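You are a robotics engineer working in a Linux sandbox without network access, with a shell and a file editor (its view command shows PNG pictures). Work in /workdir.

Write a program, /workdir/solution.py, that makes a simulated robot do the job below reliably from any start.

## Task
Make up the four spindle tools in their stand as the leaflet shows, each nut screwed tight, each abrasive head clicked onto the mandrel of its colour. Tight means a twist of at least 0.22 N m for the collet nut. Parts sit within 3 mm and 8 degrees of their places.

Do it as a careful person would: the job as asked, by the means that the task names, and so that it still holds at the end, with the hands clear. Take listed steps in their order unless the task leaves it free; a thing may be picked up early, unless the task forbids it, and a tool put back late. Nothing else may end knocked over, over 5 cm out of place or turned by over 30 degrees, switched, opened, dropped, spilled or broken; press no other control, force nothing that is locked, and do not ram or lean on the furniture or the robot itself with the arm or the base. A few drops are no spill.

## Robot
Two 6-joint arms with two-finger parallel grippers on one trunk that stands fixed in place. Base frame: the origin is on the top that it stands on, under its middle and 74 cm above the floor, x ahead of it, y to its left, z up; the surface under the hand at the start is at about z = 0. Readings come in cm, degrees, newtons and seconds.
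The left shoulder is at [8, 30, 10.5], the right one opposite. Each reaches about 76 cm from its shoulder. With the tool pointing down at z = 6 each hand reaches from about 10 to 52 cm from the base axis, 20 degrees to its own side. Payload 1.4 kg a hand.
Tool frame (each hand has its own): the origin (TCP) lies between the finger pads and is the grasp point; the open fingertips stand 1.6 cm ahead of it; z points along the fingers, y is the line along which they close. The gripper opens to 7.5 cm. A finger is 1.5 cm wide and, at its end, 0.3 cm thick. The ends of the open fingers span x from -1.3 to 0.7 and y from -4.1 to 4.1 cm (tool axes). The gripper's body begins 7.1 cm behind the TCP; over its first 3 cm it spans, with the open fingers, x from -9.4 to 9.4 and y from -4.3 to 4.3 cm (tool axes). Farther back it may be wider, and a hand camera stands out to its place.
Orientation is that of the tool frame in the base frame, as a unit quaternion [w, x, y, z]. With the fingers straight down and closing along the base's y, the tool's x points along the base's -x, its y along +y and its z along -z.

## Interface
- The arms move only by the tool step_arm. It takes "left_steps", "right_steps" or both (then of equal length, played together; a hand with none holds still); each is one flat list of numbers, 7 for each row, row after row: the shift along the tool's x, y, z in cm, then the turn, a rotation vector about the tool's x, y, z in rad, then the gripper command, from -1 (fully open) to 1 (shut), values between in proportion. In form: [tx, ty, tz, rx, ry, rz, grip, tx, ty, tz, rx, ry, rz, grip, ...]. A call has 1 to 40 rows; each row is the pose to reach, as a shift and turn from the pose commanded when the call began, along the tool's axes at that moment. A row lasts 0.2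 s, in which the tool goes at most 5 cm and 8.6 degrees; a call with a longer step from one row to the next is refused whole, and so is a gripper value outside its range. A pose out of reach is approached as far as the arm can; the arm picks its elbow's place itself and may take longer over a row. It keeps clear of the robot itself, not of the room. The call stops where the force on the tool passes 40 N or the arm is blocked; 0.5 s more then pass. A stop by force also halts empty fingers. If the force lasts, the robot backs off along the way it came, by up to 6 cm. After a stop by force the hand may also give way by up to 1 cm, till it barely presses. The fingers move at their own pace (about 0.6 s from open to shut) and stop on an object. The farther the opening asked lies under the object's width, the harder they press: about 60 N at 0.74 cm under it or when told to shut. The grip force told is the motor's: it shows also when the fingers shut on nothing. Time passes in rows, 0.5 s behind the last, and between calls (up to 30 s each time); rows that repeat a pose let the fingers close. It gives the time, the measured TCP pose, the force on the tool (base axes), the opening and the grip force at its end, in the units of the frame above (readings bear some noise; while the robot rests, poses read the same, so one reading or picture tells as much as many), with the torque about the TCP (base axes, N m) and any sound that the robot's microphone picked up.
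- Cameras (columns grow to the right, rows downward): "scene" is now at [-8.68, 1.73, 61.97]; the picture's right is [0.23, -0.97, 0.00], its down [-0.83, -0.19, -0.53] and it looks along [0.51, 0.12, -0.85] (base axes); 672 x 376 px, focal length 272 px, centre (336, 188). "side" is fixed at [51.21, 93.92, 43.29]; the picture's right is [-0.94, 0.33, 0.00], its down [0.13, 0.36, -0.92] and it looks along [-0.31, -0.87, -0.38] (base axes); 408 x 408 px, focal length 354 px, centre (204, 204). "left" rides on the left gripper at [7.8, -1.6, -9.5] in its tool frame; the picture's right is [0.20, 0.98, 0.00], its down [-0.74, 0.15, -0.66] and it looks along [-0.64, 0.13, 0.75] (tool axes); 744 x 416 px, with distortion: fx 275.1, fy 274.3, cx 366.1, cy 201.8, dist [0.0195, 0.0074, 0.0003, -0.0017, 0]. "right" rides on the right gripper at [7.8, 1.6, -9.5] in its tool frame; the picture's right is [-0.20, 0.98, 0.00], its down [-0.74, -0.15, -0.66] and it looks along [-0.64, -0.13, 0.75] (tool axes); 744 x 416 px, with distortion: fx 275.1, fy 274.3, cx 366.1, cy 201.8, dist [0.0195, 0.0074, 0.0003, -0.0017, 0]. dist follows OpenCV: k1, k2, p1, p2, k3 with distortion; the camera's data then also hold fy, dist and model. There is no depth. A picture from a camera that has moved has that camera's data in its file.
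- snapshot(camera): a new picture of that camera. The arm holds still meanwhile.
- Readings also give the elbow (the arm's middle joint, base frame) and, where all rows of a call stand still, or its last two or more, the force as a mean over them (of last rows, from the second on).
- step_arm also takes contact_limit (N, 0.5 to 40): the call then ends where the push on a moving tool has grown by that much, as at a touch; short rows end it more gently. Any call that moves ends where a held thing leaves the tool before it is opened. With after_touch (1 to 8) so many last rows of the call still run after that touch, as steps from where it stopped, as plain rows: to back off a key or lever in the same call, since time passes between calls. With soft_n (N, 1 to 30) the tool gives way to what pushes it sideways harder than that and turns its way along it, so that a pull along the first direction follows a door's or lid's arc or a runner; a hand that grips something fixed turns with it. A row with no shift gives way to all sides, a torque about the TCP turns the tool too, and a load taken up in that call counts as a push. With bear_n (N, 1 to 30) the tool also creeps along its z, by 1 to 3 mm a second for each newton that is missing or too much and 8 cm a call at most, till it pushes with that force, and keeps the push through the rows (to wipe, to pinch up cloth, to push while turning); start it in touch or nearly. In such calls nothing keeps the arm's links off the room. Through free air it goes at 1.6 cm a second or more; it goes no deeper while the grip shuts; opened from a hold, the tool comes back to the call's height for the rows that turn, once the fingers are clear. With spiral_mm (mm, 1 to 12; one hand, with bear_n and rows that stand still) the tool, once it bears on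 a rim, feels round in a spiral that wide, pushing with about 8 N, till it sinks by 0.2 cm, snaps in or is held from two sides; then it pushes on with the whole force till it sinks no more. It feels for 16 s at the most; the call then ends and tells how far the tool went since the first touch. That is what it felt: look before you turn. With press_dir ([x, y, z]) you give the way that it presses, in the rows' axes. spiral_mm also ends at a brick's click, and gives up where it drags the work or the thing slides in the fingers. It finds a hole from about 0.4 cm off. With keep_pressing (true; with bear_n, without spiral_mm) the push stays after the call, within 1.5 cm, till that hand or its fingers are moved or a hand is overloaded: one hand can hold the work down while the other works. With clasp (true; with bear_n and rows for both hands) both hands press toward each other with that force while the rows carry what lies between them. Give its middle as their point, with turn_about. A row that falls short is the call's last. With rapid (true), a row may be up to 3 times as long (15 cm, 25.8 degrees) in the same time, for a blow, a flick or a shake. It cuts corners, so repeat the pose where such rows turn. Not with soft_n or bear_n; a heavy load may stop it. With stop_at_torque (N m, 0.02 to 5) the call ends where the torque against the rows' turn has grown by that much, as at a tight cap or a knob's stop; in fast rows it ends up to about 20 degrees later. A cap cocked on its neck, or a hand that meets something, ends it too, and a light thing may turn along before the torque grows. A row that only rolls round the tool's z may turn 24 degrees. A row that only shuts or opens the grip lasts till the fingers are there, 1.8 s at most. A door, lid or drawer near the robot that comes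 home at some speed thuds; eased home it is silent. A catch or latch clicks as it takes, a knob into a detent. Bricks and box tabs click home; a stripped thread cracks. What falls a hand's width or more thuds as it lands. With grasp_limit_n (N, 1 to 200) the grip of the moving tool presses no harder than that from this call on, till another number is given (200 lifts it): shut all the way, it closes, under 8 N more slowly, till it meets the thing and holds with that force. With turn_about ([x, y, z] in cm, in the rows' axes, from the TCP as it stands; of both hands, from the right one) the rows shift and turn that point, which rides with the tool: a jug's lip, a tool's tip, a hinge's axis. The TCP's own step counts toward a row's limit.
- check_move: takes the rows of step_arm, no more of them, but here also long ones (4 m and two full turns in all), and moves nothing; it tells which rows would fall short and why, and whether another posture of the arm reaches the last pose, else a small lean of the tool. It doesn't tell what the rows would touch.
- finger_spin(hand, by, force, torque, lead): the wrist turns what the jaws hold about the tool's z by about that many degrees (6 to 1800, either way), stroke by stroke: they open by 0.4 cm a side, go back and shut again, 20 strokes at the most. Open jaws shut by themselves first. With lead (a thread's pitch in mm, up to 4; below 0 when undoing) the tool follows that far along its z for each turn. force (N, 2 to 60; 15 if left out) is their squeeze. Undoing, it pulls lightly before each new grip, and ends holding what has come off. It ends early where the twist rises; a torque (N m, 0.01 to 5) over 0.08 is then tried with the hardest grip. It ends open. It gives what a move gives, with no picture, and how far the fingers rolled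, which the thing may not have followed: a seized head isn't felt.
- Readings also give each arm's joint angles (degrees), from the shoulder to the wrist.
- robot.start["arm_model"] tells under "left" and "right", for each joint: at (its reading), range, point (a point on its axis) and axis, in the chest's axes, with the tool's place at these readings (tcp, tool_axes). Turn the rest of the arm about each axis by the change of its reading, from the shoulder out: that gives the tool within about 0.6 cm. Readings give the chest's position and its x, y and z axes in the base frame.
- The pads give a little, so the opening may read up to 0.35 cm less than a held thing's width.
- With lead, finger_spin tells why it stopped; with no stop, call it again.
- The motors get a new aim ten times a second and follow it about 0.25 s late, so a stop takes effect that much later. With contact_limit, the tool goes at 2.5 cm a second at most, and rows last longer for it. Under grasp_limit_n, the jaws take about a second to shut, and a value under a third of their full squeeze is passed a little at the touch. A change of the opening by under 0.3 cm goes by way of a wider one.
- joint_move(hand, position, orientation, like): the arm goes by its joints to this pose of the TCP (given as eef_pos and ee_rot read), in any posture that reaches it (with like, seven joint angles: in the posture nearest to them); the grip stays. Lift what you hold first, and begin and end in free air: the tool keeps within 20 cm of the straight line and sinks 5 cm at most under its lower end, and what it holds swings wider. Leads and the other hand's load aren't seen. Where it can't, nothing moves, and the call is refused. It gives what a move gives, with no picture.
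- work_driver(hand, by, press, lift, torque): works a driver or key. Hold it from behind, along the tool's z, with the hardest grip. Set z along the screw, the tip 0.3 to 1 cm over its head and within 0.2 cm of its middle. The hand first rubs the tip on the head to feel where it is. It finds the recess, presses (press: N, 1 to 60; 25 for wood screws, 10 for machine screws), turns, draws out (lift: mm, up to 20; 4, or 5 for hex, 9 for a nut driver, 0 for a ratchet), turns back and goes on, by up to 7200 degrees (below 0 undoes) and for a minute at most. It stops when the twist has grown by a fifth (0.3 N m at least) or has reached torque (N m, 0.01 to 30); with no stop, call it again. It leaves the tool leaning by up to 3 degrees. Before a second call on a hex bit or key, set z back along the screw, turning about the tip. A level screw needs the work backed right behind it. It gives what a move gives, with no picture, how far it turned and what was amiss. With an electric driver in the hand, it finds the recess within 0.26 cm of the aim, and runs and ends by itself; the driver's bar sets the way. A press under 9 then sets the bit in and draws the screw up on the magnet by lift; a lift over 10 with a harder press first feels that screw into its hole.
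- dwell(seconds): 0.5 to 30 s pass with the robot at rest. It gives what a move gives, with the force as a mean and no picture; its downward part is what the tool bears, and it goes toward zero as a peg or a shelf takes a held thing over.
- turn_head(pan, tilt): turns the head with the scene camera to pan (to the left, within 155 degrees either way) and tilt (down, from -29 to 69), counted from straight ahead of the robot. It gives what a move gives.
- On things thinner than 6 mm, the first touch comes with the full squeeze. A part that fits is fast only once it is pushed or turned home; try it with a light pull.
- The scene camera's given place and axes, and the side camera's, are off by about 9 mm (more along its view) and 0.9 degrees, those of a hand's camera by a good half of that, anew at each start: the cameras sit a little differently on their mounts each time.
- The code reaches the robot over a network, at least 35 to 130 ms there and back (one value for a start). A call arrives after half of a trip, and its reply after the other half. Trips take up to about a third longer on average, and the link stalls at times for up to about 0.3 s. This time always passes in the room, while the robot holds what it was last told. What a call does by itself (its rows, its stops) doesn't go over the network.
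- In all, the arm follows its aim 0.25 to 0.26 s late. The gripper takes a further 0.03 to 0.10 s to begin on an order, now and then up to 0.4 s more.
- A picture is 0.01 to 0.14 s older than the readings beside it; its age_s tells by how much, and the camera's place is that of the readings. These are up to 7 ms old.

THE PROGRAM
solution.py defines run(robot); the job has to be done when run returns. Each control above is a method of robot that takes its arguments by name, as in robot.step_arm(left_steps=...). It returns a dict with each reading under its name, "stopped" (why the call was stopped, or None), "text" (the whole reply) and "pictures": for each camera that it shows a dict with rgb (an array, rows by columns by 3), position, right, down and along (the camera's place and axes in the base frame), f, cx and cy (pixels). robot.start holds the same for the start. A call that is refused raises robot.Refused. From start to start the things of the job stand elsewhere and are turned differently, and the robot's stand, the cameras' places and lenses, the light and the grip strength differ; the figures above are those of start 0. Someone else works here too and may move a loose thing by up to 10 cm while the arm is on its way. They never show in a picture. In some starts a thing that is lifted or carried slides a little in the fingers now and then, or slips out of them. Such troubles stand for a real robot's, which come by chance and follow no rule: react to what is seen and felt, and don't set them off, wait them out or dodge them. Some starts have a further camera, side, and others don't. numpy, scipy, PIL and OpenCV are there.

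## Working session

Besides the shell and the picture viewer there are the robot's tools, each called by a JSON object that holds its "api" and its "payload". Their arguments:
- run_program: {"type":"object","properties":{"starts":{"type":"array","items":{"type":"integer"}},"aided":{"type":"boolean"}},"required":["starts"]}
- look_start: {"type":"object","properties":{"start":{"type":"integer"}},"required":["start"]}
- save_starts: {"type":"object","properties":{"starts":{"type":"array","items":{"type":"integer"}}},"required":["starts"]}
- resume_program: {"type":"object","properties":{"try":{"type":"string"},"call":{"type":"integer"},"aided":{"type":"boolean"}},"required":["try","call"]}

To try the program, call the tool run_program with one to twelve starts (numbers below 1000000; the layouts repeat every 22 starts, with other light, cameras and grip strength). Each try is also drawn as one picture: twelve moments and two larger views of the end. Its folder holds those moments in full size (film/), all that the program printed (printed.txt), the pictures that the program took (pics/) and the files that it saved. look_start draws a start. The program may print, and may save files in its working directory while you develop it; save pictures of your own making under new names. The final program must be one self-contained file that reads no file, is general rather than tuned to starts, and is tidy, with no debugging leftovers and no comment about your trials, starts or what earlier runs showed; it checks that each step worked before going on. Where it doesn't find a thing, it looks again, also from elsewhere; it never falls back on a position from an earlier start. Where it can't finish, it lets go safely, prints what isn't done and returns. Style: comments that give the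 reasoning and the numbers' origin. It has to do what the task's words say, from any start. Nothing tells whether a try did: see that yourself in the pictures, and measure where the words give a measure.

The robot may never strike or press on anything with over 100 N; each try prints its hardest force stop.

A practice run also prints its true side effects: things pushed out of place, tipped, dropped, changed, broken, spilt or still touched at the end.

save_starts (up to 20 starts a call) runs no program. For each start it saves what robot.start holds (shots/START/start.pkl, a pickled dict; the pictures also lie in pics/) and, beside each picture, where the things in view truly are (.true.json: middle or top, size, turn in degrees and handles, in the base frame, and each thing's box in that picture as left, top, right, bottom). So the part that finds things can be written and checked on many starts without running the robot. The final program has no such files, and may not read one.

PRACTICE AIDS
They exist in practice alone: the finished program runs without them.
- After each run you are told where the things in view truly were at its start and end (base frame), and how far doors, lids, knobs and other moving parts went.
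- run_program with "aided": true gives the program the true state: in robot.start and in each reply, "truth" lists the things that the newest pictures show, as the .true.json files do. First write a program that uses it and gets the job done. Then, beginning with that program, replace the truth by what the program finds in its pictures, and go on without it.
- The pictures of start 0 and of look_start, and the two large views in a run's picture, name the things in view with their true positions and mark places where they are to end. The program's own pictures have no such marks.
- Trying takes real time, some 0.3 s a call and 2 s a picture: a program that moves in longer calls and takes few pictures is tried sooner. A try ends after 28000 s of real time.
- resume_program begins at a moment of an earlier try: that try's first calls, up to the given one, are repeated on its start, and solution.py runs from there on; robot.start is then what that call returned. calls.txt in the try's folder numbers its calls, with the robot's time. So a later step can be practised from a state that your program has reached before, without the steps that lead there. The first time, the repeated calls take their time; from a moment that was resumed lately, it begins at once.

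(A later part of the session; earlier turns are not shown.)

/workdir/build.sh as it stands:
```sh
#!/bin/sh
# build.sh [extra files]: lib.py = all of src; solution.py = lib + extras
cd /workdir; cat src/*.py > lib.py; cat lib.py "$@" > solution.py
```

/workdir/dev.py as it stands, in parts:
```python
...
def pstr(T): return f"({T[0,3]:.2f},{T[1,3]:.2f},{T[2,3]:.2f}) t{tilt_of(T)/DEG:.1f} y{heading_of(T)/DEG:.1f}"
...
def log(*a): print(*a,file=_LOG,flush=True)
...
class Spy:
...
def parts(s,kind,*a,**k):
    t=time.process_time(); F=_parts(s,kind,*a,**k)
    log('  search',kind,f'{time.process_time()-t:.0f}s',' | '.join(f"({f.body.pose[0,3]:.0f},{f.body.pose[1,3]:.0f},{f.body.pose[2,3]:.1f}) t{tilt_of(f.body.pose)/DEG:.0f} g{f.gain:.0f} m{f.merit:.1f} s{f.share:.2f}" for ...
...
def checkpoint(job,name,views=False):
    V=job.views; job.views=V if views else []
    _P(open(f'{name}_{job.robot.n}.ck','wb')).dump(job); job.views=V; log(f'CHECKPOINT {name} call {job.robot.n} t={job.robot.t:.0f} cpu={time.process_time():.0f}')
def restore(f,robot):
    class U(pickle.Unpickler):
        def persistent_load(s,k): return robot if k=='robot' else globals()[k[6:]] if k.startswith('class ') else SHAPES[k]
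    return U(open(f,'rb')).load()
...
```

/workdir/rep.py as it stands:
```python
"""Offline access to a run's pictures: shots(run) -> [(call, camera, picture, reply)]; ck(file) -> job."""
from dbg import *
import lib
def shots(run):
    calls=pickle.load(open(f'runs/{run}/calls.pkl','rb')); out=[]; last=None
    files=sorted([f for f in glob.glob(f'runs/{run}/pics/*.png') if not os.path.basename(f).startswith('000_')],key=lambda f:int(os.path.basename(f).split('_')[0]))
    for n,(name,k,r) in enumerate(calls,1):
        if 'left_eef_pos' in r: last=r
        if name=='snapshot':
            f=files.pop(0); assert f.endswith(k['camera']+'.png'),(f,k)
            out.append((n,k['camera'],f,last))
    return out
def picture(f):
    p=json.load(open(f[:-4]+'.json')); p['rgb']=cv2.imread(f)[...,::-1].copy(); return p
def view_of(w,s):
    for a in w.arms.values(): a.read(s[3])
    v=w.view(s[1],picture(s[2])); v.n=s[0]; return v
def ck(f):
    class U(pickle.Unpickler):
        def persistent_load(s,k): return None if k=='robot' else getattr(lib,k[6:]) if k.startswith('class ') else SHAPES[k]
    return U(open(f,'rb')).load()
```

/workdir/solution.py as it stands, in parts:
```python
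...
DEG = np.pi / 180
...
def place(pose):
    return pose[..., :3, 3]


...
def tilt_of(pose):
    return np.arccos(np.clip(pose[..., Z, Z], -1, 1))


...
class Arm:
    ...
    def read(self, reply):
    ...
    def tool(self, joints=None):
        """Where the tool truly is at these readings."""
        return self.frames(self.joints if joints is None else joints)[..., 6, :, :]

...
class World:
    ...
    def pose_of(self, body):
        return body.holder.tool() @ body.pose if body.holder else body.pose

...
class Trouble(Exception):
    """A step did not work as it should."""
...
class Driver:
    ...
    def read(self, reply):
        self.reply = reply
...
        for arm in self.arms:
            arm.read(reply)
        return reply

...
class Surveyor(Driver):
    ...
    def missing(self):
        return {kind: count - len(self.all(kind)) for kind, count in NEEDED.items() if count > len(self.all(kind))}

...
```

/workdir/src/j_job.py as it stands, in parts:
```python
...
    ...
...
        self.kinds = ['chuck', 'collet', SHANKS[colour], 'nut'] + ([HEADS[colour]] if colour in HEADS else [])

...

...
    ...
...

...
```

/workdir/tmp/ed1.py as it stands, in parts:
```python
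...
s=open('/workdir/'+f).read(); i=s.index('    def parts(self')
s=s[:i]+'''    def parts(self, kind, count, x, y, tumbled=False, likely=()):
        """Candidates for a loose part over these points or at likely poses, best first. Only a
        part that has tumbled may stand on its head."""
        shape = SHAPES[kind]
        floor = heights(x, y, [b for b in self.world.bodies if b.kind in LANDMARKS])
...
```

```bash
        before = body.pose
        self.world.doubt(body, sigmas)
        count, share = self.world.fit(view, [body]).get(body, (0, 0))
        if share < SURE:
            body.pose = before
        return share if count > 20 else None

    def try_pose(self, view, body, pose, sigmas):
        world = self.world.frozen()
        world.bodies.remove(body)
        twin = world.add(Body(body.kind, pose, holder=body.holder), sigmas)
        world.fit(view, [twin])
        count, share = world.fit(view, [twin]).get(twin, (0, 0))
        return share * count / (count + 5), twin.pose

    def confirm(self, arm, body):
        """Makes sure that a loose part is still there, and how it lies."""
        poses, sigmas = [body.pose], at_rest(body.kind, body.pose, self.world.bodies)[1]
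        if tilt_of(body.pose) > 45 * DEG or body.kind in self.tumbled:
            poses.append(body.pose @ shift(UP * body.shape.height) @ turn(X, np.pi))     # end for end
        if body.kind == 'chuck':
            poses = [body.pose @ turn(Z, spin) for spin in SPINS[:18:2]]                # the flats
        share = self.examine(arm, body, sigmas, poses)
        if share is not None and share < SURE:
            self.lose(body)
            self.take_stock(Search(self.world, self.views[-1:]), self.bench(.8, [body.middle()], 13))
            raise Trouble(f'the {body.kind} is not where it was')
        return share is not None

    def pick(self, leg):
        """Takes a part, after a look from overhead and one from just above it. Returns the leg as
        it was planned last."""
        body = leg.body
        rise = shift(UP * self.rise_for(body, body.pose))
        self.park(self.world.other(leg.arm))
        ring = body.middle() + np.array([(r * np.cos(a), r * np.sin(a), 0) for r in (2, 8) for a in SPINS[::3]])
        way, _ = self.planner.viewpoint(leg.arm, ring, np.repeat((3, 1), 12), 20,
                                        leg.arm.joints_for(rise @ body.pose @ leg.grasp))
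        if way:
            self.opening[leg.arm] = FULL_OPENING
            self.follow(leg.arm, way)
            self.confirm(leg.arm, body)
        for looks in range(4):
            change = as_step(inverse(leg.start) @ body.pose)
            if norm(change[:3]) > .6 or norm(change[3:]) > 8 * DEG:
                leg = self.plan_leg(body, leg.goal)
            elif looks:
                break
            if self.lost or not np.isfinite(leg.cost) or looks == 3:
                raise Trouble(f'there is no sure way to the {body.kind}')
            self.park(self.world.other(leg.arm))
            self.opening[leg.arm] = GRIPS[body.kind].width + 2 * FINGER_GAP
            self.travel(leg.arm, leg.arm.joints_for(rise @ body.pose @ leg.grasp))
            self.confirm(leg.arm, body)
        arm, tool = leg.arm, body.pose @ leg.grasp
        self.views = []
        try:
            self.slide(arm, shift(UP * .3) @ tool, .8)
            if self.reply['stopped'] or self.settle(arm, tool):
                raise Trouble(f'the fingers met something on the way to the {body.kind}')
            self.take(arm, body)
        finally:
            self.slide(arm, rise @ tool)
        return leg

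    def take(self, arm, body):
        """Shuts the fingers on a part. They centre it between them and set it square to them."""
        grip = GRIPS[body.kind]
        if not -.5 < self.grip(arm, 0) - grip.width < .25:          # the pads give up to 0.35
            self.grip(arm, grip.width + 2 * FINGER_GAP)
            raise Trouble(f'the fingers did not shut on the {body.kind}')
        pose = inverse(arm.tool()) @ body.pose @ shift(UP * grip.height)
        square = nudged(pose, np.r_[0, -pose[Y, 3], 0, np.cross(axis_of(pose), unit(axis_of(pose) * (1, 0, 1)))])
        body.pose, body.holder, arm.load = square @ shift(-UP * grip.height), arm, body
        self.world.doubt(body, IN_HAND / 3)

    def check_load(self, arm):
        """Sees how the part sits in the fingers; it may have slid along them or swung round."""
        body = arm.load
        if (self.examine(arm, body, IN_HAND) or 0) > SURE + .1:
            return
        poses = [shift(axis_of(body.pose) * slid) @ turn(Y, swung * DEG) @ body.pose
                 for slid, swung in zip(*grid((-.8, 0, .8, 1.6), (-30, -15, 0, 15, 30)))]
        if (self.examine(arm, body, IN_HAND, poses) or 1) < SURE:
            raise Trouble(f'it is not clear how the {body.kind} sits in the fingers')

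    def aim(self, arm, pose, tool=None):
        """The tool's pose that brings its load to a pose: for a round part, the one nearest to a
        given pose of the tool or to the present one."""
        if arm.load.kind in ROUND:
            pose = laid_on((arm.tool() if tool is None else tool) @ arm.load.pose, pose)
        return pose @ inverse(arm.load.pose)

    def bring(self, leg):
        """Carries the part to above where the leg ends."""
        arm, body = leg.arm, leg.body
        self.check_load(arm)
        above = shift(UP * self.rise_for(body, leg.pose)) @ leg.pose
        joints = arm.joints_for(self.aim(arm, above, above @ leg.grasp))
        if joint_room(joints) < 0:
            raise Trouble(f'the {body.kind} has swung too far in the fingers')
        self.travel(arm, joints)
        self.check_load(arm)

    def let_go(self, arm):
        """Opens the fingers and lifts them clear."""
        body = arm.load
        body.pose, body.holder, arm.load = self.world.pose_of(body), None, None
        self.world.doubt(body, spread(.2, .2, 2, 4))
        self.grip(arm, max(arm.width, GRIPS[body.kind].width) + 2 * FINGER_GAP)
        self.views = []
        self.withdraw(arm, self.rise_for(body, body.pose))

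    def withdraw(self, arm, rise):
        """Lifts the hand straight up, as much of the way as its joints allow."""
        tools = shift(np.outer(np.linspace(1, .1, 10), UP * rise)) @ arm.tool()
        for tool in tools[joint_room(arm.joints_for(tools)) > DEG][:1]:
            self.slide(arm, tool)

    def set_down(self, arm, pose):
        """Lowers the load on to the table and lets go."""
        body = arm.load
        self.slide(arm, self.aim(arm, shift(UP * .5) @ pose), .8, contact_limit=2 * TOUCH)
        self.slide(arm, self.aim(arm, shift(UP * -.2) @ pose), .2, contact_limit=TOUCH)
        self.let_go(arm)
        body.pose = at_rest(body.kind, laid_on(body.pose, pose), self.world.bodies)[0]


E
cat > src/j_job.py <<'E'
# ---------------------------------------------------------------------------------------------
# The job. The leaflet's steps are: all chucks into the stand, all collets into the chucks, each
# shank to the label of its tool, all nuts screwed on, and each head on to its mandrel.
# ---------------------------------------------------------------------------------------------

CHUCK, COLLET, SHANK, NUT, HEAD = range(5)
# How high above the chuck's tip the lower end of each part comes to rest, as measured.
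SEATS = {COLLET: 7.43, SHANK: 6.25, NUT: 9.25}
MANDREL_SHOULDER = 7.2
NUT_SNUG, NUT_PITCH = 8.82, .15
# The twist to reach, in N m: the 0.22 asked for, up to 0.2 of friction in the reading, and some.
NUT_TORQUE = .55


class Station:
    """One hole of the stand: the kinds of part that belong there, and the parts that are in."""

    def __init__(self, stand, y, colour):
        self.stand, self.y, self.parts, self.tight = stand, y, [], False
        self.kinds = ['chuck', 'collet', SHANKS[colour], 'nut'] + [HEADS[colour]] * (colour in HEADS) if colour in HEADS else ['chuck', 'collet', SHANKS[colour], 'nut']

    def seat(self, level):
        if level == CHUCK:
            return self.stand.pose @ shift((0, self.y, STAND_TOP - FLANGE_LOW))
        if level == HEAD:
            return shift(place(self.parts[SHANK].pose @ shift(UP * MANDREL_SHOULDER)))
        return shift(place(self.parts[CHUCK].pose @ shift(UP * SEATS[level])))

    def mouth(self, level):
        """The point where a part first meets what it goes into or on to."""
        if level == CHUCK:
            return place(self.stand.pose @ shift((0, self.y, STAND_TOP)))
        below = self.parts[min(level - 1, SHANK)]
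        return place(below.pose @ shift(UP * below.shape.height))


class Job(Handler):
    def press(self, arm, force, spiral=None):
        """Pushes the load straight down, feeling round for the hole if a spiral (mm) is given."""
        options = {'spiral_mm': spiral} if spiral else {}
        self.rows(arm, [arm.joints] * (3 if spiral else 10), bear_n=force,
                  press_dir=(-arm.tool()[Z, :3]).tolist(), **options)

    def insert(self, arm, station, leg):
        """Lowers the load into its seat. Returns whether it got there."""
        level, body = len(station.parts), arm.load

        def pose_at(point):
            return shift(point - place(leg.pose)) @ leg.pose

        def short():
            return place(self.world.pose_of(body))[Z] - place(station.seat(level))[Z]

        for _ in range(3):
            self.settle(arm, self.aim(arm, pose_at(station.mouth(level) + UP * .5)))
            self.check_load(arm)
            if norm((place(self.world.pose_of(body)) - station.mouth(level))[:2]) < .12:
                break
        # The fingertips would meet the chuck, so the collet falls its last few millimetres.
        spare = .3 if level == COLLET else 0
        self.heard = ''
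        self.slide(arm, self.aim(arm, pose_at(place(station.seat(level)) + UP * (spare - .15))), .5, contact_limit=TOUCH)
        if level == HEAD:
            # The catch takes at about 12 N, once the pin is 0.4 cm in.
            for _ in range(2):
                if 'snap' not in self.heard:
                    self.press(arm, 20, 3 if short() > .75 else None)
            return 'snap' in self.heard
        for _ in range(2):
            if short() > spare + .15:
                self.press(arm, 8, 3 if short() > 1 else None)
        if level == CHUCK and .3 < short() < 1:
            # The flange rides on the rails; turning it to and fro lets its flats drop between them.
            for angle in (8, -16, 24, -32):
                if short() > .3:
                    self.slide(arm, self.aim(arm, nudged(self.world.pose_of(body), (0, 0, -.3, 0, 0, angle * DEG))), rest=2)
        return short() < spare + .3

    def seated(self, arm, station, body):
        """Whether a picture shows the part in its place. The task allows 3 mm and 8 degrees."""
        level = len(station.parts)
        seat = station.seat(level)
        body.pose = laid_on(body.pose, seat)
        share = self.examine(arm, body, spread(.12, .25, 1.5, 3))
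        if share is None and self.view_station(arm, station):
            share = self.examine(arm, body, spread(.12, .25, 1.5, 3))
        if share is not None and share < SURE:
            self.tumbled.add(body.kind)
            self.lose(body)
            return False
        off = place(body.pose) - place(station.seat(level))
        return norm(off[:2]) < .3 and (-.7 if level == NUT else -.3) < off[Z] < .25 and tilt_of(body.pose) < 6 * DEG

    def view_station(self, arm, station):
        points = station.mouth(CHUCK) + np.array([(x, y, z) for x, y, z in zip(*grid((-3, 3), (-3, 3), (0, 6, 12)))])
        way, _ = self.planner.viewpoint(arm, points, np.ones(len(points)), 20)
        if way:
            self.follow(arm, way)
        return bool(way)

    def mount(self, station, leg):
        """Carries a part one leg of its way, and seats it if that leg ends at the station."""
        leg = self.pick(leg)
        arm, body = leg.arm, leg.body
        self.bring(leg)
        if not leg.last:
            return self.set_down(arm, leg.pose)
        for _ in range(3):
            if self.insert(arm, station, leg):
                break
            self.withdraw(arm, station.mouth(len(station.parts))[Z] + 1 - place(self.world.pose_of(body))[Z])
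        else:
            raise Trouble(f'the {body.kind} would not go in')
        self.let_go(arm)
        if not self.seated(arm, station, body):
            raise Trouble(f'the {body.kind} is not in its place')
        station.parts.append(body)
        self.fast.append(body)

    def plan_strokes(self, nut):
        """The arm, and the longest run of its poses round the nut, clockwise. Straight down is
        out of the wrist's range here, so the hand leans and goes round on a cone."""
        leans, rise, best = np.arange(10, 45, 6) * DEG, self.rise_for(nut, nut.pose), (0, None, None)
        for arm, lean in itertools.product(self.arms, leans):
            grasps = grasp_of('nut', lean, -SPINS)
            cost = self.planner.strain(arm, nut, shift(place(nut.pose)), grasps, rise)
            for first, count in itertools.product(range(len(SPINS)), range(4, 14)):
                run = (first + np.arange(count)) % len(SPINS)
                best = max(best, (count - 2 * cost[run].max() - 2 * lean, arm, grasps[run]), key=lambda b: b[0])
        if not best[1]:
            raise Trouble('there is no room to turn the nut')
        return best[1:]

    def screw(self, station):
        """Turns the nut down, stroke by stroke, and tightens it."""
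        nut, chuck = station.parts[NUT], station.parts[CHUCK]
        arm, grasps = self.plan_strokes(nut)
        rise, wide = self.rise_for(nut, nut.pose), GRIPS['nut'].width + 2 * FINGER_GAP

        def stroke(height):
            return arm.joints_for(shift(place(chuck.pose @ shift(UP * height))) @ grasps)

        def torque():
            return self.reply[arm.name + '_torque'][Z]

        height = place(nut.pose)[Z] - place(chuck.pose)[Z]
        self.park(self.world.other(arm))
        self.opening[arm] = wide
        self.travel(arm, stroke(height + rise)[0])
        self.look(arm.name)
        try:
            self.slide(arm, arm.tool(stroke(height)[0]), .8)
            # Three turns run the nut down; one more may pass before the thread catches.
            for _ in range(int(6 * len(SPINS) / (len(grasps) - 1))):
                self.settle(arm, arm.tool(stroke(height)[0]))
                if abs(self.grip(arm, 0) - GRIPS['nut'].width) > .5:
                    raise Trouble('the fingers did not shut on the nut')
                height = max(height - NUT_PITCH * (len(grasps) - 1) / len(SPINS), NUT_SNUG)
                joints = stroke(height - .05)
                fine = np.array([np.interp(np.arange(0, len(joints) - 1, .3), range(len(joints)), q) for q in joints.T]).T
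                stopped = self.rows(arm, fine[2::2], stop_at_torque=.2)
                at = norm(fine - arm.joints).argmin()
                for step in fine[at + 1:at + 13] if stopped else ():
                    if torque() < NUT_TORQUE:
                        self.rows(arm, [step] * 3)
                station.tight = bool(stopped) and torque() >= NUT_TORQUE
                self.grip(arm, wide)
                if station.tight:
                    break
                self.rows(arm, joints[norm(joints - arm.joints).argmin()::-1])
        finally:
            self.grip(arm, wide)
            self.withdraw(arm, rise)
        nut.pose = chuck.pose @ shift(UP * NUT_SNUG)
        self.examine(arm, nut, spread(.05, .3, 1, 0))
        # A twist that rises while the nut is still high means that it is cocked, not tight.
        station.tight &= place(nut.pose)[Z] - place(chuck.pose)[Z] < NUT_SNUG + .2
        if not station.tight:
            raise Trouble('the nut did not tighten')

    def next_leg(self, stations):
        """The next station and leg. Parts and stations are paired from left to right."""
        level, pairs = len(stations[0].parts), []
        for kind in dict.fromkeys(station.kinds[level] for station in stations):
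            parts = sorted((b for b in self.all(kind) if b not in self.fast), key=lambda b: -b.middle()[Y])
            pairs += zip([station for station in stations if station.kinds[level] == kind], parts)
        # What one part blocks is free once that part is gone, so the easy ones go first.
        for relay, limit in ((False, 4), (True, np.inf)):
            for station, body in pairs:
                leg = self.plan_leg(body, station.seat(level), relay)
                if leg.cost < limit:
                    return station, leg
        raise Trouble(f'no {stations[0].kinds[level]} was found within reach')

    def unload(self, arm):
        """Puts the load down on the table, however it sits in the fingers."""
        body = arm.load
        for spot in sorted(self.free_spots(body), key=lambda spot: norm(spot - place(arm.tool()))):
            poses = turn(Z, SPINS) @ shift(-body.middle(self.world.pose_of(body))) @ self.world.pose_of(body)
            poses = np.concatenate([poses, [laid_on(pose, shift(place(pose))) for pose in poses]])
            poses = shift(spot - UP * carry(poses, body.shape.points)[..., Z].min(1)[:, None]) @ poses
            grasp = inverse(body.pose)[None]
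            costs = [self.planner.strain(arm, body, pose, grasp, 4)[0] + 5 * tilt_of(pose) for pose in poses]
            if np.isfinite(min(costs)):
                pose = poses[np.argmin(costs)]
                self.travel(arm, arm.joints_for(shift(UP * 4) @ pose @ grasp[0]))
                self.tumbled.add(body.kind)
                return self.set_down(arm, pose)
        raise Trouble(f'there is no place to put the {body.kind} down')

    def recover(self, trouble):
        """After any trouble: empty hands, and every part found again."""
        for arm in self.arms:
            if arm.load and arm.width < .3:
                self.lose(arm.load)
            if arm.load:
                self.unload(arm)
        self.restock()

    def assemble(self):
        for level in (CHUCK, COLLET, SHANK, NUT, HEAD):
            troubles = 0
            while troubles < 10:
                waiting = [s for s in self.stations if len(s.parts) == level < len(s.kinds) and (s.tight or level < HEAD)]
                slack = [s for s in self.stations if len(s.parts) == NUT + 1 == level + 1 and not s.tight]
                try:
                    if self.trouble or self.lost:
                        trouble, self.trouble = self.trouble, None
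                        self.recover(trouble)
                    if slack:
                        self.screw(slack[0])
                    elif waiting:
                        station, leg = self.next_leg(waiting)
                        self.mount(station, leg)
                        troubles += .5 * (not leg.last)
                    else:
                        break
                except Trouble as trouble:
                    self.trouble, troubles = trouble, troubles + 1

    def work(self):
        self.trouble = None
        self.survey()
        self.stations = [Station(self.stand, y, colour) for y, colour in zip(STATIONS, LABEL_COLOURS)]
        self.finish()

    def finish(self):
        self.assemble()
        for arm in self.arms:
            self.park(arm)
        for station in self.stations:
            for kind in station.kinds[len(station.parts):]:
                print(f'Not done: the {kind} of the {station.kinds[SHANK]} is not in.')
            if len(station.parts) > NUT and not station.tight:
                print(f'Not done: the nut of the {station.kinds[SHANK]} is not tight.')


E
cat > tmp/ed2.py <<'E'
import sys; sys.path.insert(0,'/workdir')
from sub import sub
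f='src/g_motion.py'
sub(f,"        self.views = []\n","        self.views, self.heard = [], ''\n")
sub(f,"""        self.reply = reply
""","""        self.reply = reply
        self.heard += ' '.join(line for line in reply['text'].split('\\n') if line.startswith('heard'))
""")
sub(f,"""            origin = tools[first:first + 40][-1]
""","""            origin = tools[first:first + 40][-1]
        if arm.load and arm.width < .3:
            raise Trouble(f'the {arm.load.kind} slipped out of the fingers')
""")
sub('src/j_job.py',"""['chuck', 'collet', SHANKS[colour], 'nut'] + [HEADS[colour]] * (colour in HEADS) if colour in HEADS else ['chuck', 'collet', SHANKS[colour], 'nut']""","""['chuck', 'collet', SHANKS[colour], 'nut'] + ([HEADS[colour]] if colour in HEADS else [])""")
E
python tmp/ed2.py; ./build.sh; python -c "import lib"
```

```text
(no output)
```

```bash
cd /workdir; wc -l src/*.py; cat src/g_motion.py | sed -n 14,52p; grep -n "floor" src/f_planning.py | head; export OMP_NUM_THREADS=1; ./build.sh; python -c "import lib; print('ok')"; free -m
```

```text
   167 src/a_geometry.py
   232 src/b_models.py
   156 src/c_pictures.py
   286 src/d_world.py
   184 src/e_search.py
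   193 src/f_planning.py
   103 src/g_motion.py
   172 src/h_survey.py
   213 src/i_handling.py
   257 src/j_job.py
     2 src/z_run.py
  1965 total
    return np.maximum(norm(steps[:, :3]) / 4.5, norm(steps[:, 3:]) / (8.3 * DEG))


class Driver:
    def __init__(self, robot):
        self.robot, self.world = robot, World()
        self.planner, self.arms = Planner(self.world), list(self.world.arms.values())
        self.opening = {arm: FULL_OPENING for arm in self.arms}
        self.views, self.heard = [], ''
        self.read(robot.start)

    def read(self, reply):
        self.reply = reply
        self.heard += ' '.join(line for line in reply['text'].split('\n') if line.startswith('heard'))
        for arm in self.arms:
            arm.read(reply)
        return reply

    def rows(self, arm, joints, **options):
        """Plays rows of joint readings, 0.2 s each, and returns why they stopped, if they did."""
        joints = np.vstack([arm.joints, joints])
        parts = row_share(joints).astype(int) + 1
        joints = np.vstack([np.linspace(a, b, n + 1)[1:] for a, b, n in zip(joints, joints[1:], parts)])
        origin, tools = chain(arm.joints)[6], chain(joints)[:, 6]
        grip = 1 - 2 * self.opening[arm] / FULL_OPENING
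        for first in range(0, len(tools), 40):
            steps = as_step(inverse(origin) @ tools[first:first + 40])
            options[arm.name + '_steps'] = np.c_[steps, np.full(len(steps), grip)].ravel().tolist()
            if self.read(self.robot.step_arm(**options))['stopped']:
                break
            origin = tools[first:first + 40][-1]
        if arm.load and arm.width < .3:
            raise Trouble(f'the {arm.load.kind} slipped out of the fingers')
        return self.reply['stopped']

    def follow(self, arm, corners):
        """Runs along a planned path, easing into each corner, since the arm lags by 0.25 s."""
        rows, start = [], arm.joints
        for end in corners:
57:def gaps(centres, radii, obstacles, floor=0.):
58:    """The smallest gap, for each row of balls, to the floor and the obstacles."""
61:    gap = np.minimum(z - radius - floor, FAR)
ok
               total        used        free      shared  buff/cache   available
Mem:            3984         379        3559          13         265        3604
Swap:              0           0           0
```

```bash
cd /workdir; cat > exp/trace.py <<'E'
# ---- tracing of the job (practice only)
import resource
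TROUBLES=[]
def _wrap(cls,name,after=None,before=None):
    f=getattr(cls,name)
    def g(s,*a,**k):
        if before: before(s,*a,**k)
        t=time.process_time(); r=f(s,*a,**k)
        if after: after(s,r,time.process_time()-t,*a,**k)
        return r
    setattr(cls,name,g)
def L(s,*a): log(f'[{s.robot.n} t{s.robot.t:.0f}]',*a)
def FT(s,arm): r=s.reply; n=arm.name; return f"w{arm.width} F{r[n+'_contact_force']} T{r[n+'_torque']}"
def _init(s,*a):
    Exception.__init__(s,*a); f=sys._getframe(1); j=f.f_locals.get('self'); n=getattr(getattr(j,'robot',None),'n',0)
    TROUBLES.append(f'{n}:{a[0][:60]}'); log(f'TROUBLE [{n}]',*a)
Trouble.__init__=_init
Trouble.__reduce__=lambda s:(str,(s.args[0],))
def stock(s): log('STOCK',' | '.join(f'{b.kind} {pstr(b.pose)}' for b in s.world.bodies),'MISSING',s.missing())
_wrap(Job,'survey',lambda s,r,t:(stock(s),L(s,f'survey cpu {t:.0f}')))
_wrap(Job,'restock',before=lambda s:s.missing() and L(s,'RESTOCK',s.missing(),[pstr(b.pose) for b in s.lost]))
_wrap(Job,'take_stock',lambda s,r,t,*a:L(s,'stock taken; missing',s.missing()))
_wrap(Job,'lose',before=lambda s,b:(L(s,'LOSE',b.kind,pstr(s.world.pose_of(b))),TROUBLES.append(f'{s.robot.n}:lose {b.kind}')))
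_wrap(Job,'plan_leg',lambda s,r,t,b,*a,**k:L(s,f"leg {b.kind} {pstr(b.pose)} {r.arm.name} lean{180-tilt_of(r.grasp)/DEG:.0f} cost {r.cost:.1f}",'' if r.last else 'RELAY '+pstr(r.pose),f'cpu{t:.1f}'))
_wrap(Job,'examine',lambda s,r,t,arm,b,sig,poses=():L(s,f"see {b.kind}{' H' if b.holder else ''} {pstr(b.pose)} share {r if r is None else round(r,2)} of{len(poses)}",'-> '+pstr(s.world.pose_of(b)) if b.holder else ''))
_wrap(Job,'take',lambda s,r,t,arm,b:L(s,'took',pstr(b.pose),FT(s,arm)))
_wrap(Job,'press',lambda s,r,t,arm,*a:L(s,'pressed',a,pstr(s.world.pose_of(arm.load)),FT(s,arm)),lambda s,arm,*a:L(s,'press from',pstr(s.world.pose_of(arm.load)),FT(s,arm)))
_wrap(Job,'insert',lambda s,r,t,arm,st,leg:L(s,'INSERT',leg.body.kind,r,pstr(s.world.pose_of(leg.body)),'seat',pstr(st.seat(len(st.parts))),FT(s,arm)))
_wrap(Job,'seated',lambda s,r,t,arm,st,b:L(s,'SEATED',b.kind,r,place(b.pose)-place(st.seat(len(st.parts))),f'tilt {tilt_of(b.pose)/DEG:.1f}'))
_wrap(Job,'plan_strokes',lambda s,r,t,n:L(s,'strokes',r[0].name,len(r[1]),f'lean{180-tilt_of(r[1][0])/DEG:.0f} cpu{t:.1f}'))
_wrap(Job,'screw',lambda s,r,t,st:L(s,'TIGHT',place(st.parts[NUT].pose)-place(st.parts[CHUCK].pose)),lambda s,st:checkpoint(s,'screw'))
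_wrap(Job,'next_leg',before=lambda s,st:checkpoint(s,'leg'))
def _rows(s,r,t,arm,q,**o):
    if 'stop_at_torque' in o or (len(q)==3 and not o and not arm.load and arm.width<4.4 and s.opening[arm]==0): L(s,'  twist',bool(r),pstr(arm.tool()),FT(s,arm))
_wrap(Job,'rows',_rows)
def run(robot):
    spy=Spy(robot); job=None
    try:
        if RESUME:
            f=glob.glob(f'/workdir/runs/{RESUME[0]}/*_{RESUME[1]}.ck')[0]; job=restore(f,spy); spy.n=RESUME[1]; job.finish()
        else: job=Job(spy); job.work()
    except Exception: print(traceback.format_exc()[-700:]); log(traceback.format_exc())
    pickle.dump(spy.calls,open('calls.pkl','wb'))
    if job and getattr(job,'stations',0): stock(job); print('parts',[len(s.parts) for s in job.stations],'tight',sum(s.tight for s in job.stations))
    print(f'calls {spy.n} cpu={time.process_time():.0f} rss={resource.getrusage(0).ru_maxrss//1000}',len(TROUBLES),'troubles',TROUBLES[:6])
import glob
RESUME=None
E
cat > go.sh <<'E'
#!/bin/sh
# go.sh [run call]: solution.py with tracing; with arguments, set to resume from that checkpoint
cd /workdir; ./build.sh dev.py exp/trace.py
[ -n "$1" ] && echo "RESUME=('$1',$2)" >> solution.py
python -c "import ast;ast.parse(open('solution.py').read())"
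E
chmod +x go.sh; ./go.sh
```

```text
(no output)
```

{"api": "run_program", "payload": {"starts": [6,2,8,10]}}

```text
start 6: the program ran to its end; ended at 1484 s after 731 calls; force stops 0; side effects: none; picture: runs/021_start6/film.png
truly, at the start (base frame, cm): collet chuck middle [24.8, 17.9, 4.8], turned 79.0 degrees; spring collet middle [39.3, 43.8, 1.7], turned -127.0 degrees; router bit middle [32.5, -29.3, 4.9], turned -90.0 degrees; collet chuck middle [49.5, 23.5, 4.8], turned -158.0 degrees; spring collet middle [48.7, 34.1, 1.7], turned -151.0 degrees; red mandrel middle [32.5, -20.3, 4.6], turned -90.0 degrees; collet chuck middle [41.7, 17.8, 4.8], turned 25.0 degrees; spring collet middle [26.7, 8.6, 1.7], turned 175.0 degrees; blue mandrel middle [32.5, -33.8, 4.6], turned -90.0 degrees; collet chuck middle [12.2, 12.2, 4.8], turned 150.0 degrees; spring collet middle [45.9, 41.8, 1.7], turned -64.0 degrees; yellow mandrel middle [32.5, -24.8, 4.6], turned -90.0 degrees; collet nut middle [17.6, -12.7, 1.2], turned -30.0 degrees; collet nut middle [26.3, 0.9, 1.2], turned -58.0 degrees; flap wheel middle [45.3, -6.9, 1.9], turned -8.0 degrees; collet nut middle [23.5, -24.8, 1.2], turned 34.0 degrees
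truly, at the end (base frame, cm): collet chuck middle [33.0, -1.1, 6.2], turned 87.0 degrees; spring collet middle [33.0, 13.4, 10.5], turned -156.0 degrees; router bit middle [33.1, 13.3, 12.1], turned -15.0 degrees; collet chuck middle [33.0, 13.3, 6.2], turned 87.0 degrees; spring collet middle [33.0, -1.0, 10.5], turned 166.0 degrees; red mandrel middle [33.0, 6.1, 11.8], turned -66.0 degrees; collet chuck middle [33.0, 6.1, 6.2], turned 87.0 degrees; spring collet middle [33.0, -8.2, 10.5], turned 136.0 degrees; blue mandrel middle [33.0, -1.0, 11.8], turned -1.0 degrees; collet chuck middle [33.0, -8.2, 6.2], turned 87.0 degrees; spring collet middle [33.0, 6.1, 10.5], turned -127.0 degrees; yellow mandrel middle [33.0, -8.2, 11.8], turned -43.0 degrees; collet nut middle [33.0, 6.1, 11.3], turned -3.0 degrees; collet nut middle [33.0, 13.3, 11.3], turned -110.0 degrees; flap wheel middle [33.0, 6.0, 16.7], turned -5.0 degrees; collet nut middle [33.0, -1.1, 11.3], turned 120.0 degrees
parts [4, 5, 5, 5] tight 4
calls 731 cpu=106 rss=335 0 troubles []

start 2: the program ran to its end; ended at 660 s after 303 calls; force stops 0; side effects: none; picture: runs/021_start2/film.png
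truly, at the start (base frame, cm): collet chuck middle [56.7, 29.9, 4.8], turned -16.0 degrees; spring collet middle [12.4, 21.9, 1.7], turned 5.0 degrees; router bit middle [32.5, -39.3, 4.9], turned -90.0 degrees; collet chuck middle [25.6, -17.4, 4.8], turned 63.0 degrees; spring collet middle [34.9, 31.0, 1.7], turned 93.0 degrees; red mandrel middle [32.5, -30.3, 4.6], turned -90.0 degrees; collet chuck middle [38.9, -9.0, 4.8], turned 110.0 degrees; spring collet middle [44.9, -7.2, 1.7], turned 62.0 degrees; blue mandrel middle [32.5, -43.8, 4.6], turned -90.0 degrees; collet chuck middle [20.8, -3.4, 4.8], turned 52.0 degrees; spring collet middle [11.1, -1.5, 1.7], turned -138.0 degrees; yellow mandrel middle [32.5, -34.8, 4.6], turned -90.0 degrees; collet nut middle [24.7, -34.9, 1.2], turned -133.0 degrees; collet nut middle [48.1, -38.3, 1.2], turned 71.0 degrees; flap wheel middle [19.0, -53.3, 1.9], turned 98.0 degrees; collet nut middle [37.4, -53.0, 1.2], turned -145.0 degrees
truly, at the end (base frame, cm): collet chuck middle [32.9, 3.3, 6.2], turned -90.0 degrees; router bit middle [32.5, -39.3, 4.9], turned -90.0 degrees; collet chuck middle [33.0, -18.2, 6.2], turned 91.0 degrees; spring collet middle [33.0, 3.3, 10.5], turned 66.0 degrees; red mandrel middle [32.5, -30.3, 4.6], turned -90.0 degrees; collet chuck middle [33.0, -11.0, 6.2], turned 89.0 degrees; spring collet middle [44.9, -7.2, 1.7], turned 62.0 degrees; blue mandrel middle [32.5, -43.8, 4.6], turned -90.0 degrees; collet chuck middle [33.1, -3.9, 6.2], turned 90.0 degrees; spring collet middle [11.1, -1.5, 1.7], turned -138.0 degrees; yellow mandrel middle [32.5, -34.8, 4.6], turned -90.0 degrees; collet nut middle [24.7, -34.9, 1.2], turned -133.0 degrees; collet nut middle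 [48.1, -38.3, 1.2], turned 71.0 degrees; flap wheel middle [19.0, -53.3, 1.9], turned 98.0 degrees; collet nut middle [37.4, -53.0, 1.2], turned -145.0 degrees; felt bob middle [32.2, -26.1, 2.7], turned 75.0 degrees
Not done: the router bit of the router bit is not in.
Not done: the nut of the router bit is not in.
Not done: the collet of the red mandrel is not in.
Not done: the red mandrel of the red mandrel is not in.
Not done: the nut of the red mandrel is not in.
Not done: the flap wheel of the red mandrel is not in.
Not done: the collet of the blue mandrel is not in.
Not done: the blue mandrel of the blue mandrel is not in.
Not done: the nut of the blue mandrel is not in.
Not done: the felt bob of the blue mandrel is not in.
Not done: the collet of the yellow mandrel is not in.
Not done: the yellow mandrel of the yellow mandrel is not in.
Not done: the nut of the yellow mandrel is not in.
Not done: the disc pad of the yellow mandrel is not in.
parts [2, 1, 1, 1] tight 0
calls 303 cpu=102 rss=422 25 troubles ['130:lose router bit', '130:lose red mandrel', '130:lose blue mandrel', '130:lose yellow mandrel', '130:there is no sure way to the chuck', '283:no free path for the right arm']

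start 8: the program ran to its end; ended at 2041 s after 936 calls; force stops 0; side effects: none; picture: runs/021_start8/film.png
truly, at the start (base frame, cm): collet chuck middle [13.0, 55.2, 4.8], turned -67.0 degrees; spring collet middle [13.4, 43.1, 1.7], turned 156.0 degrees; router bit middle [32.5, -14.3, 4.9], turned -90.0 degrees; collet chuck middle [23.8, 22.4, 4.8], turned 161.0 degrees; spring collet middle [50.5, 45.6, 1.7], turned -42.0 degrees; red mandrel middle [32.5, -5.3, 4.6], turned -90.0 degrees; collet chuck middle [43.6, 56.3, 4.8], turned -97.0 degrees; spring collet middle [28.0, 28.1, 1.7], turned 108.0 degrees; blue mandrel middle [32.5, -18.8, 4.6], turned -90.0 degrees; collet chuck middle [38.7, 24.3, 4.8], turned 105.0 degrees; spring collet middle [13.5, 16.5, 1.7], turned -84.0 degrees; yellow mandrel middle [32.5, -9.8, 4.6], turned -90.0 degrees; collet nut middle [52.8, -14.3, 1.2], turned 122.0 degrees; collet nut middle [38.7, 15.7, 1.2], turned -43.0 degrees; flap wheel middle [23.7, 12.2, 1.9], turned 58.0 degrees; collet nut middle [16.2, -15.1, 1.2], turned 77.0 degrees
truly, at the end (base frame, cm): collet chuck middle [33.0, 21.1, 6.2], turned -92.0 degrees; spring collet middle [33.0, 21.1, 10.5], turned 121.0 degrees; router bit middle [16.0, 7.4, 4.5], turned 172.0 degrees; collet chuck middle [33.0, 6.7, 6.2], turned 87.0 degrees; spring collet middle [47.5, 11.0, 1.1], turned 42.0 degrees; red mandrel middle [33.0, 21.1, 11.8], turned -68.0 degrees; collet chuck middle [33.0, 28.3, 6.2], turned -89.0 degrees; spring collet middle [33.0, 14.0, 10.5], turned 44.0 degrees; blue mandrel middle [33.0, 14.0, 11.8], turned -82.0 degrees; collet chuck middle [33.0, 14.0, 6.2], turned 87.0 degrees; spring collet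 middle [33.0, 6.7, 10.5], turned -115.0 degrees; yellow mandrel middle [32.9, 6.8, 11.8], turned -112.0 degrees; collet nut middle [33.0, 14.0, 11.3], turned 173.0 degrees; collet nut middle [33.0, 21.1, 11.3], turned 57.0 degrees; flap wheel middle [32.9, 21.1, 16.7], turned 24.0 degrees; collet nut middle [33.0, 6.7, 11.3], turned 91.0 degrees
Not done: the router bit of the router bit is not in.
Not done: the nut of the router bit is not in.
parts [2, 5, 5, 5] tight 3
calls 936 cpu=171 rss=428 11 troubles ['270:the router bit would not go in', '318:the router bit would not go in', '325:there is no sure way to the router bit', '375:lose router bit', '375:there is no sure way to the yellow mandrel', '472:there is no sure way to the yellow mandrel']

start 10: the program ran to its end; ended at 830 s after 435 calls; force stops 0; side effects: none; picture: runs/021_start10/film.png
truly, at the start (base frame, cm): collet chuck middle [26.0, 21.7, 4.8], turned -31.0 degrees; spring collet middle [38.6, 23.7, 1.7], turned 2.0 degrees; router bit middle [32.5, -19.3, 4.9], turned -90.0 degrees; collet chuck middle [48.0, 19.1, 4.8], turned -126.0 degrees; spring collet middle [37.1, 54.9, 1.7], turned -96.0 degrees; red mandrel middle [32.5, -10.3, 4.6], turned -90.0 degrees; collet chuck middle [26.9, 54.0, 4.8], turned -149.0 degrees; spring collet middle [12.9, 34.4, 1.7], turned -112.0 degrees; blue mandrel middle [32.5, -23.8, 4.6], turned -90.0 degrees; collet chuck middle [41.7, 9.9, 4.8], turned 140.0 degrees; spring collet middle [53.2, 44.4, 1.7], turned -94.0 degrees; yellow mandrel middle [32.5, -14.8, 4.6], turned -90.0 degrees; collet nut middle [53.8, -19.1, 1.2], turned 95.0 degrees; collet nut middle [17.4, 12.6, 1.2], turned -39.0 degrees; flap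 wheel middle [41.5, -2.6, 1.9], turned -55.0 degrees; collet nut middle [28.4, -35.2, 1.2], turned 159.0 degrees
truly, at the end (base frame, cm): collet chuck middle [33.0, 16.1, 6.2], turned -93.0 degrees; spring collet middle [38.6, 23.7, 1.7], turned 2.0 degrees; router bit middle [24.8, 9.4, 4.5], turned -89.0 degrees; collet chuck middle [33.1, 8.9, 6.2], turned -90.0 degrees; spring collet middle [33.1, 23.2, 10.5], turned -152.0 degrees; red mandrel middle [33.0, 16.1, 11.8], turned -64.0 degrees; collet chuck middle [33.1, 23.2, 6.2], turned 90.0 degrees; spring collet middle [12.9, 34.4, 1.7], turned -112.0 degrees; blue mandrel middle [32.5, -23.8, 4.6], turned -90.0 degrees; collet chuck middle [33.0, 1.6, 6.2], turned 89.0 degrees; spring collet middle [33.0, 16.1, 10.5], turned -150.0 degrees; yellow mandrel middle [32.5, -14.8, 4.6], turned -90.0 degrees; collet nut middle [53.8, -19.1, 1.2], turned 95.0 degrees; collet nut middle [33.0, 16.1, 11.3], turned 19.0 degrees; flap wheel middle [32.9, 16.1, 16.7], turned -89.0 degrees; collet nut middle [28.4, -35.2, 1.2], turned 159.0 degrees
Not done: the router bit of the router bit is not in.
Not done: the nut of the router bit is not in.
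Not done: the collet of the blue mandrel is not in.
Not done: the blue mandrel of the blue mandrel is not in.
Not done: the nut of the blue mandrel is not in.
Not done: the felt bob of the blue mandrel is not in.
Not done: the collet of the yellow mandrel is not in.
Not done: the yellow mandrel of the yellow mandrel is not in.
Not done: the nut of the yellow mandrel is not in.
Not done: the disc pad of the yellow mandrel is not in.
parts [2, 5, 1, 1] tight 1
calls 435 cpu=151 rss=421 21 troubles ['235:no free path for the right arm', '235:no free path for the right arm', '235:no free path for the right arm', '237:no free path for the right arm', '237:no free path for the right arm', '239:no free path for the right arm']
```

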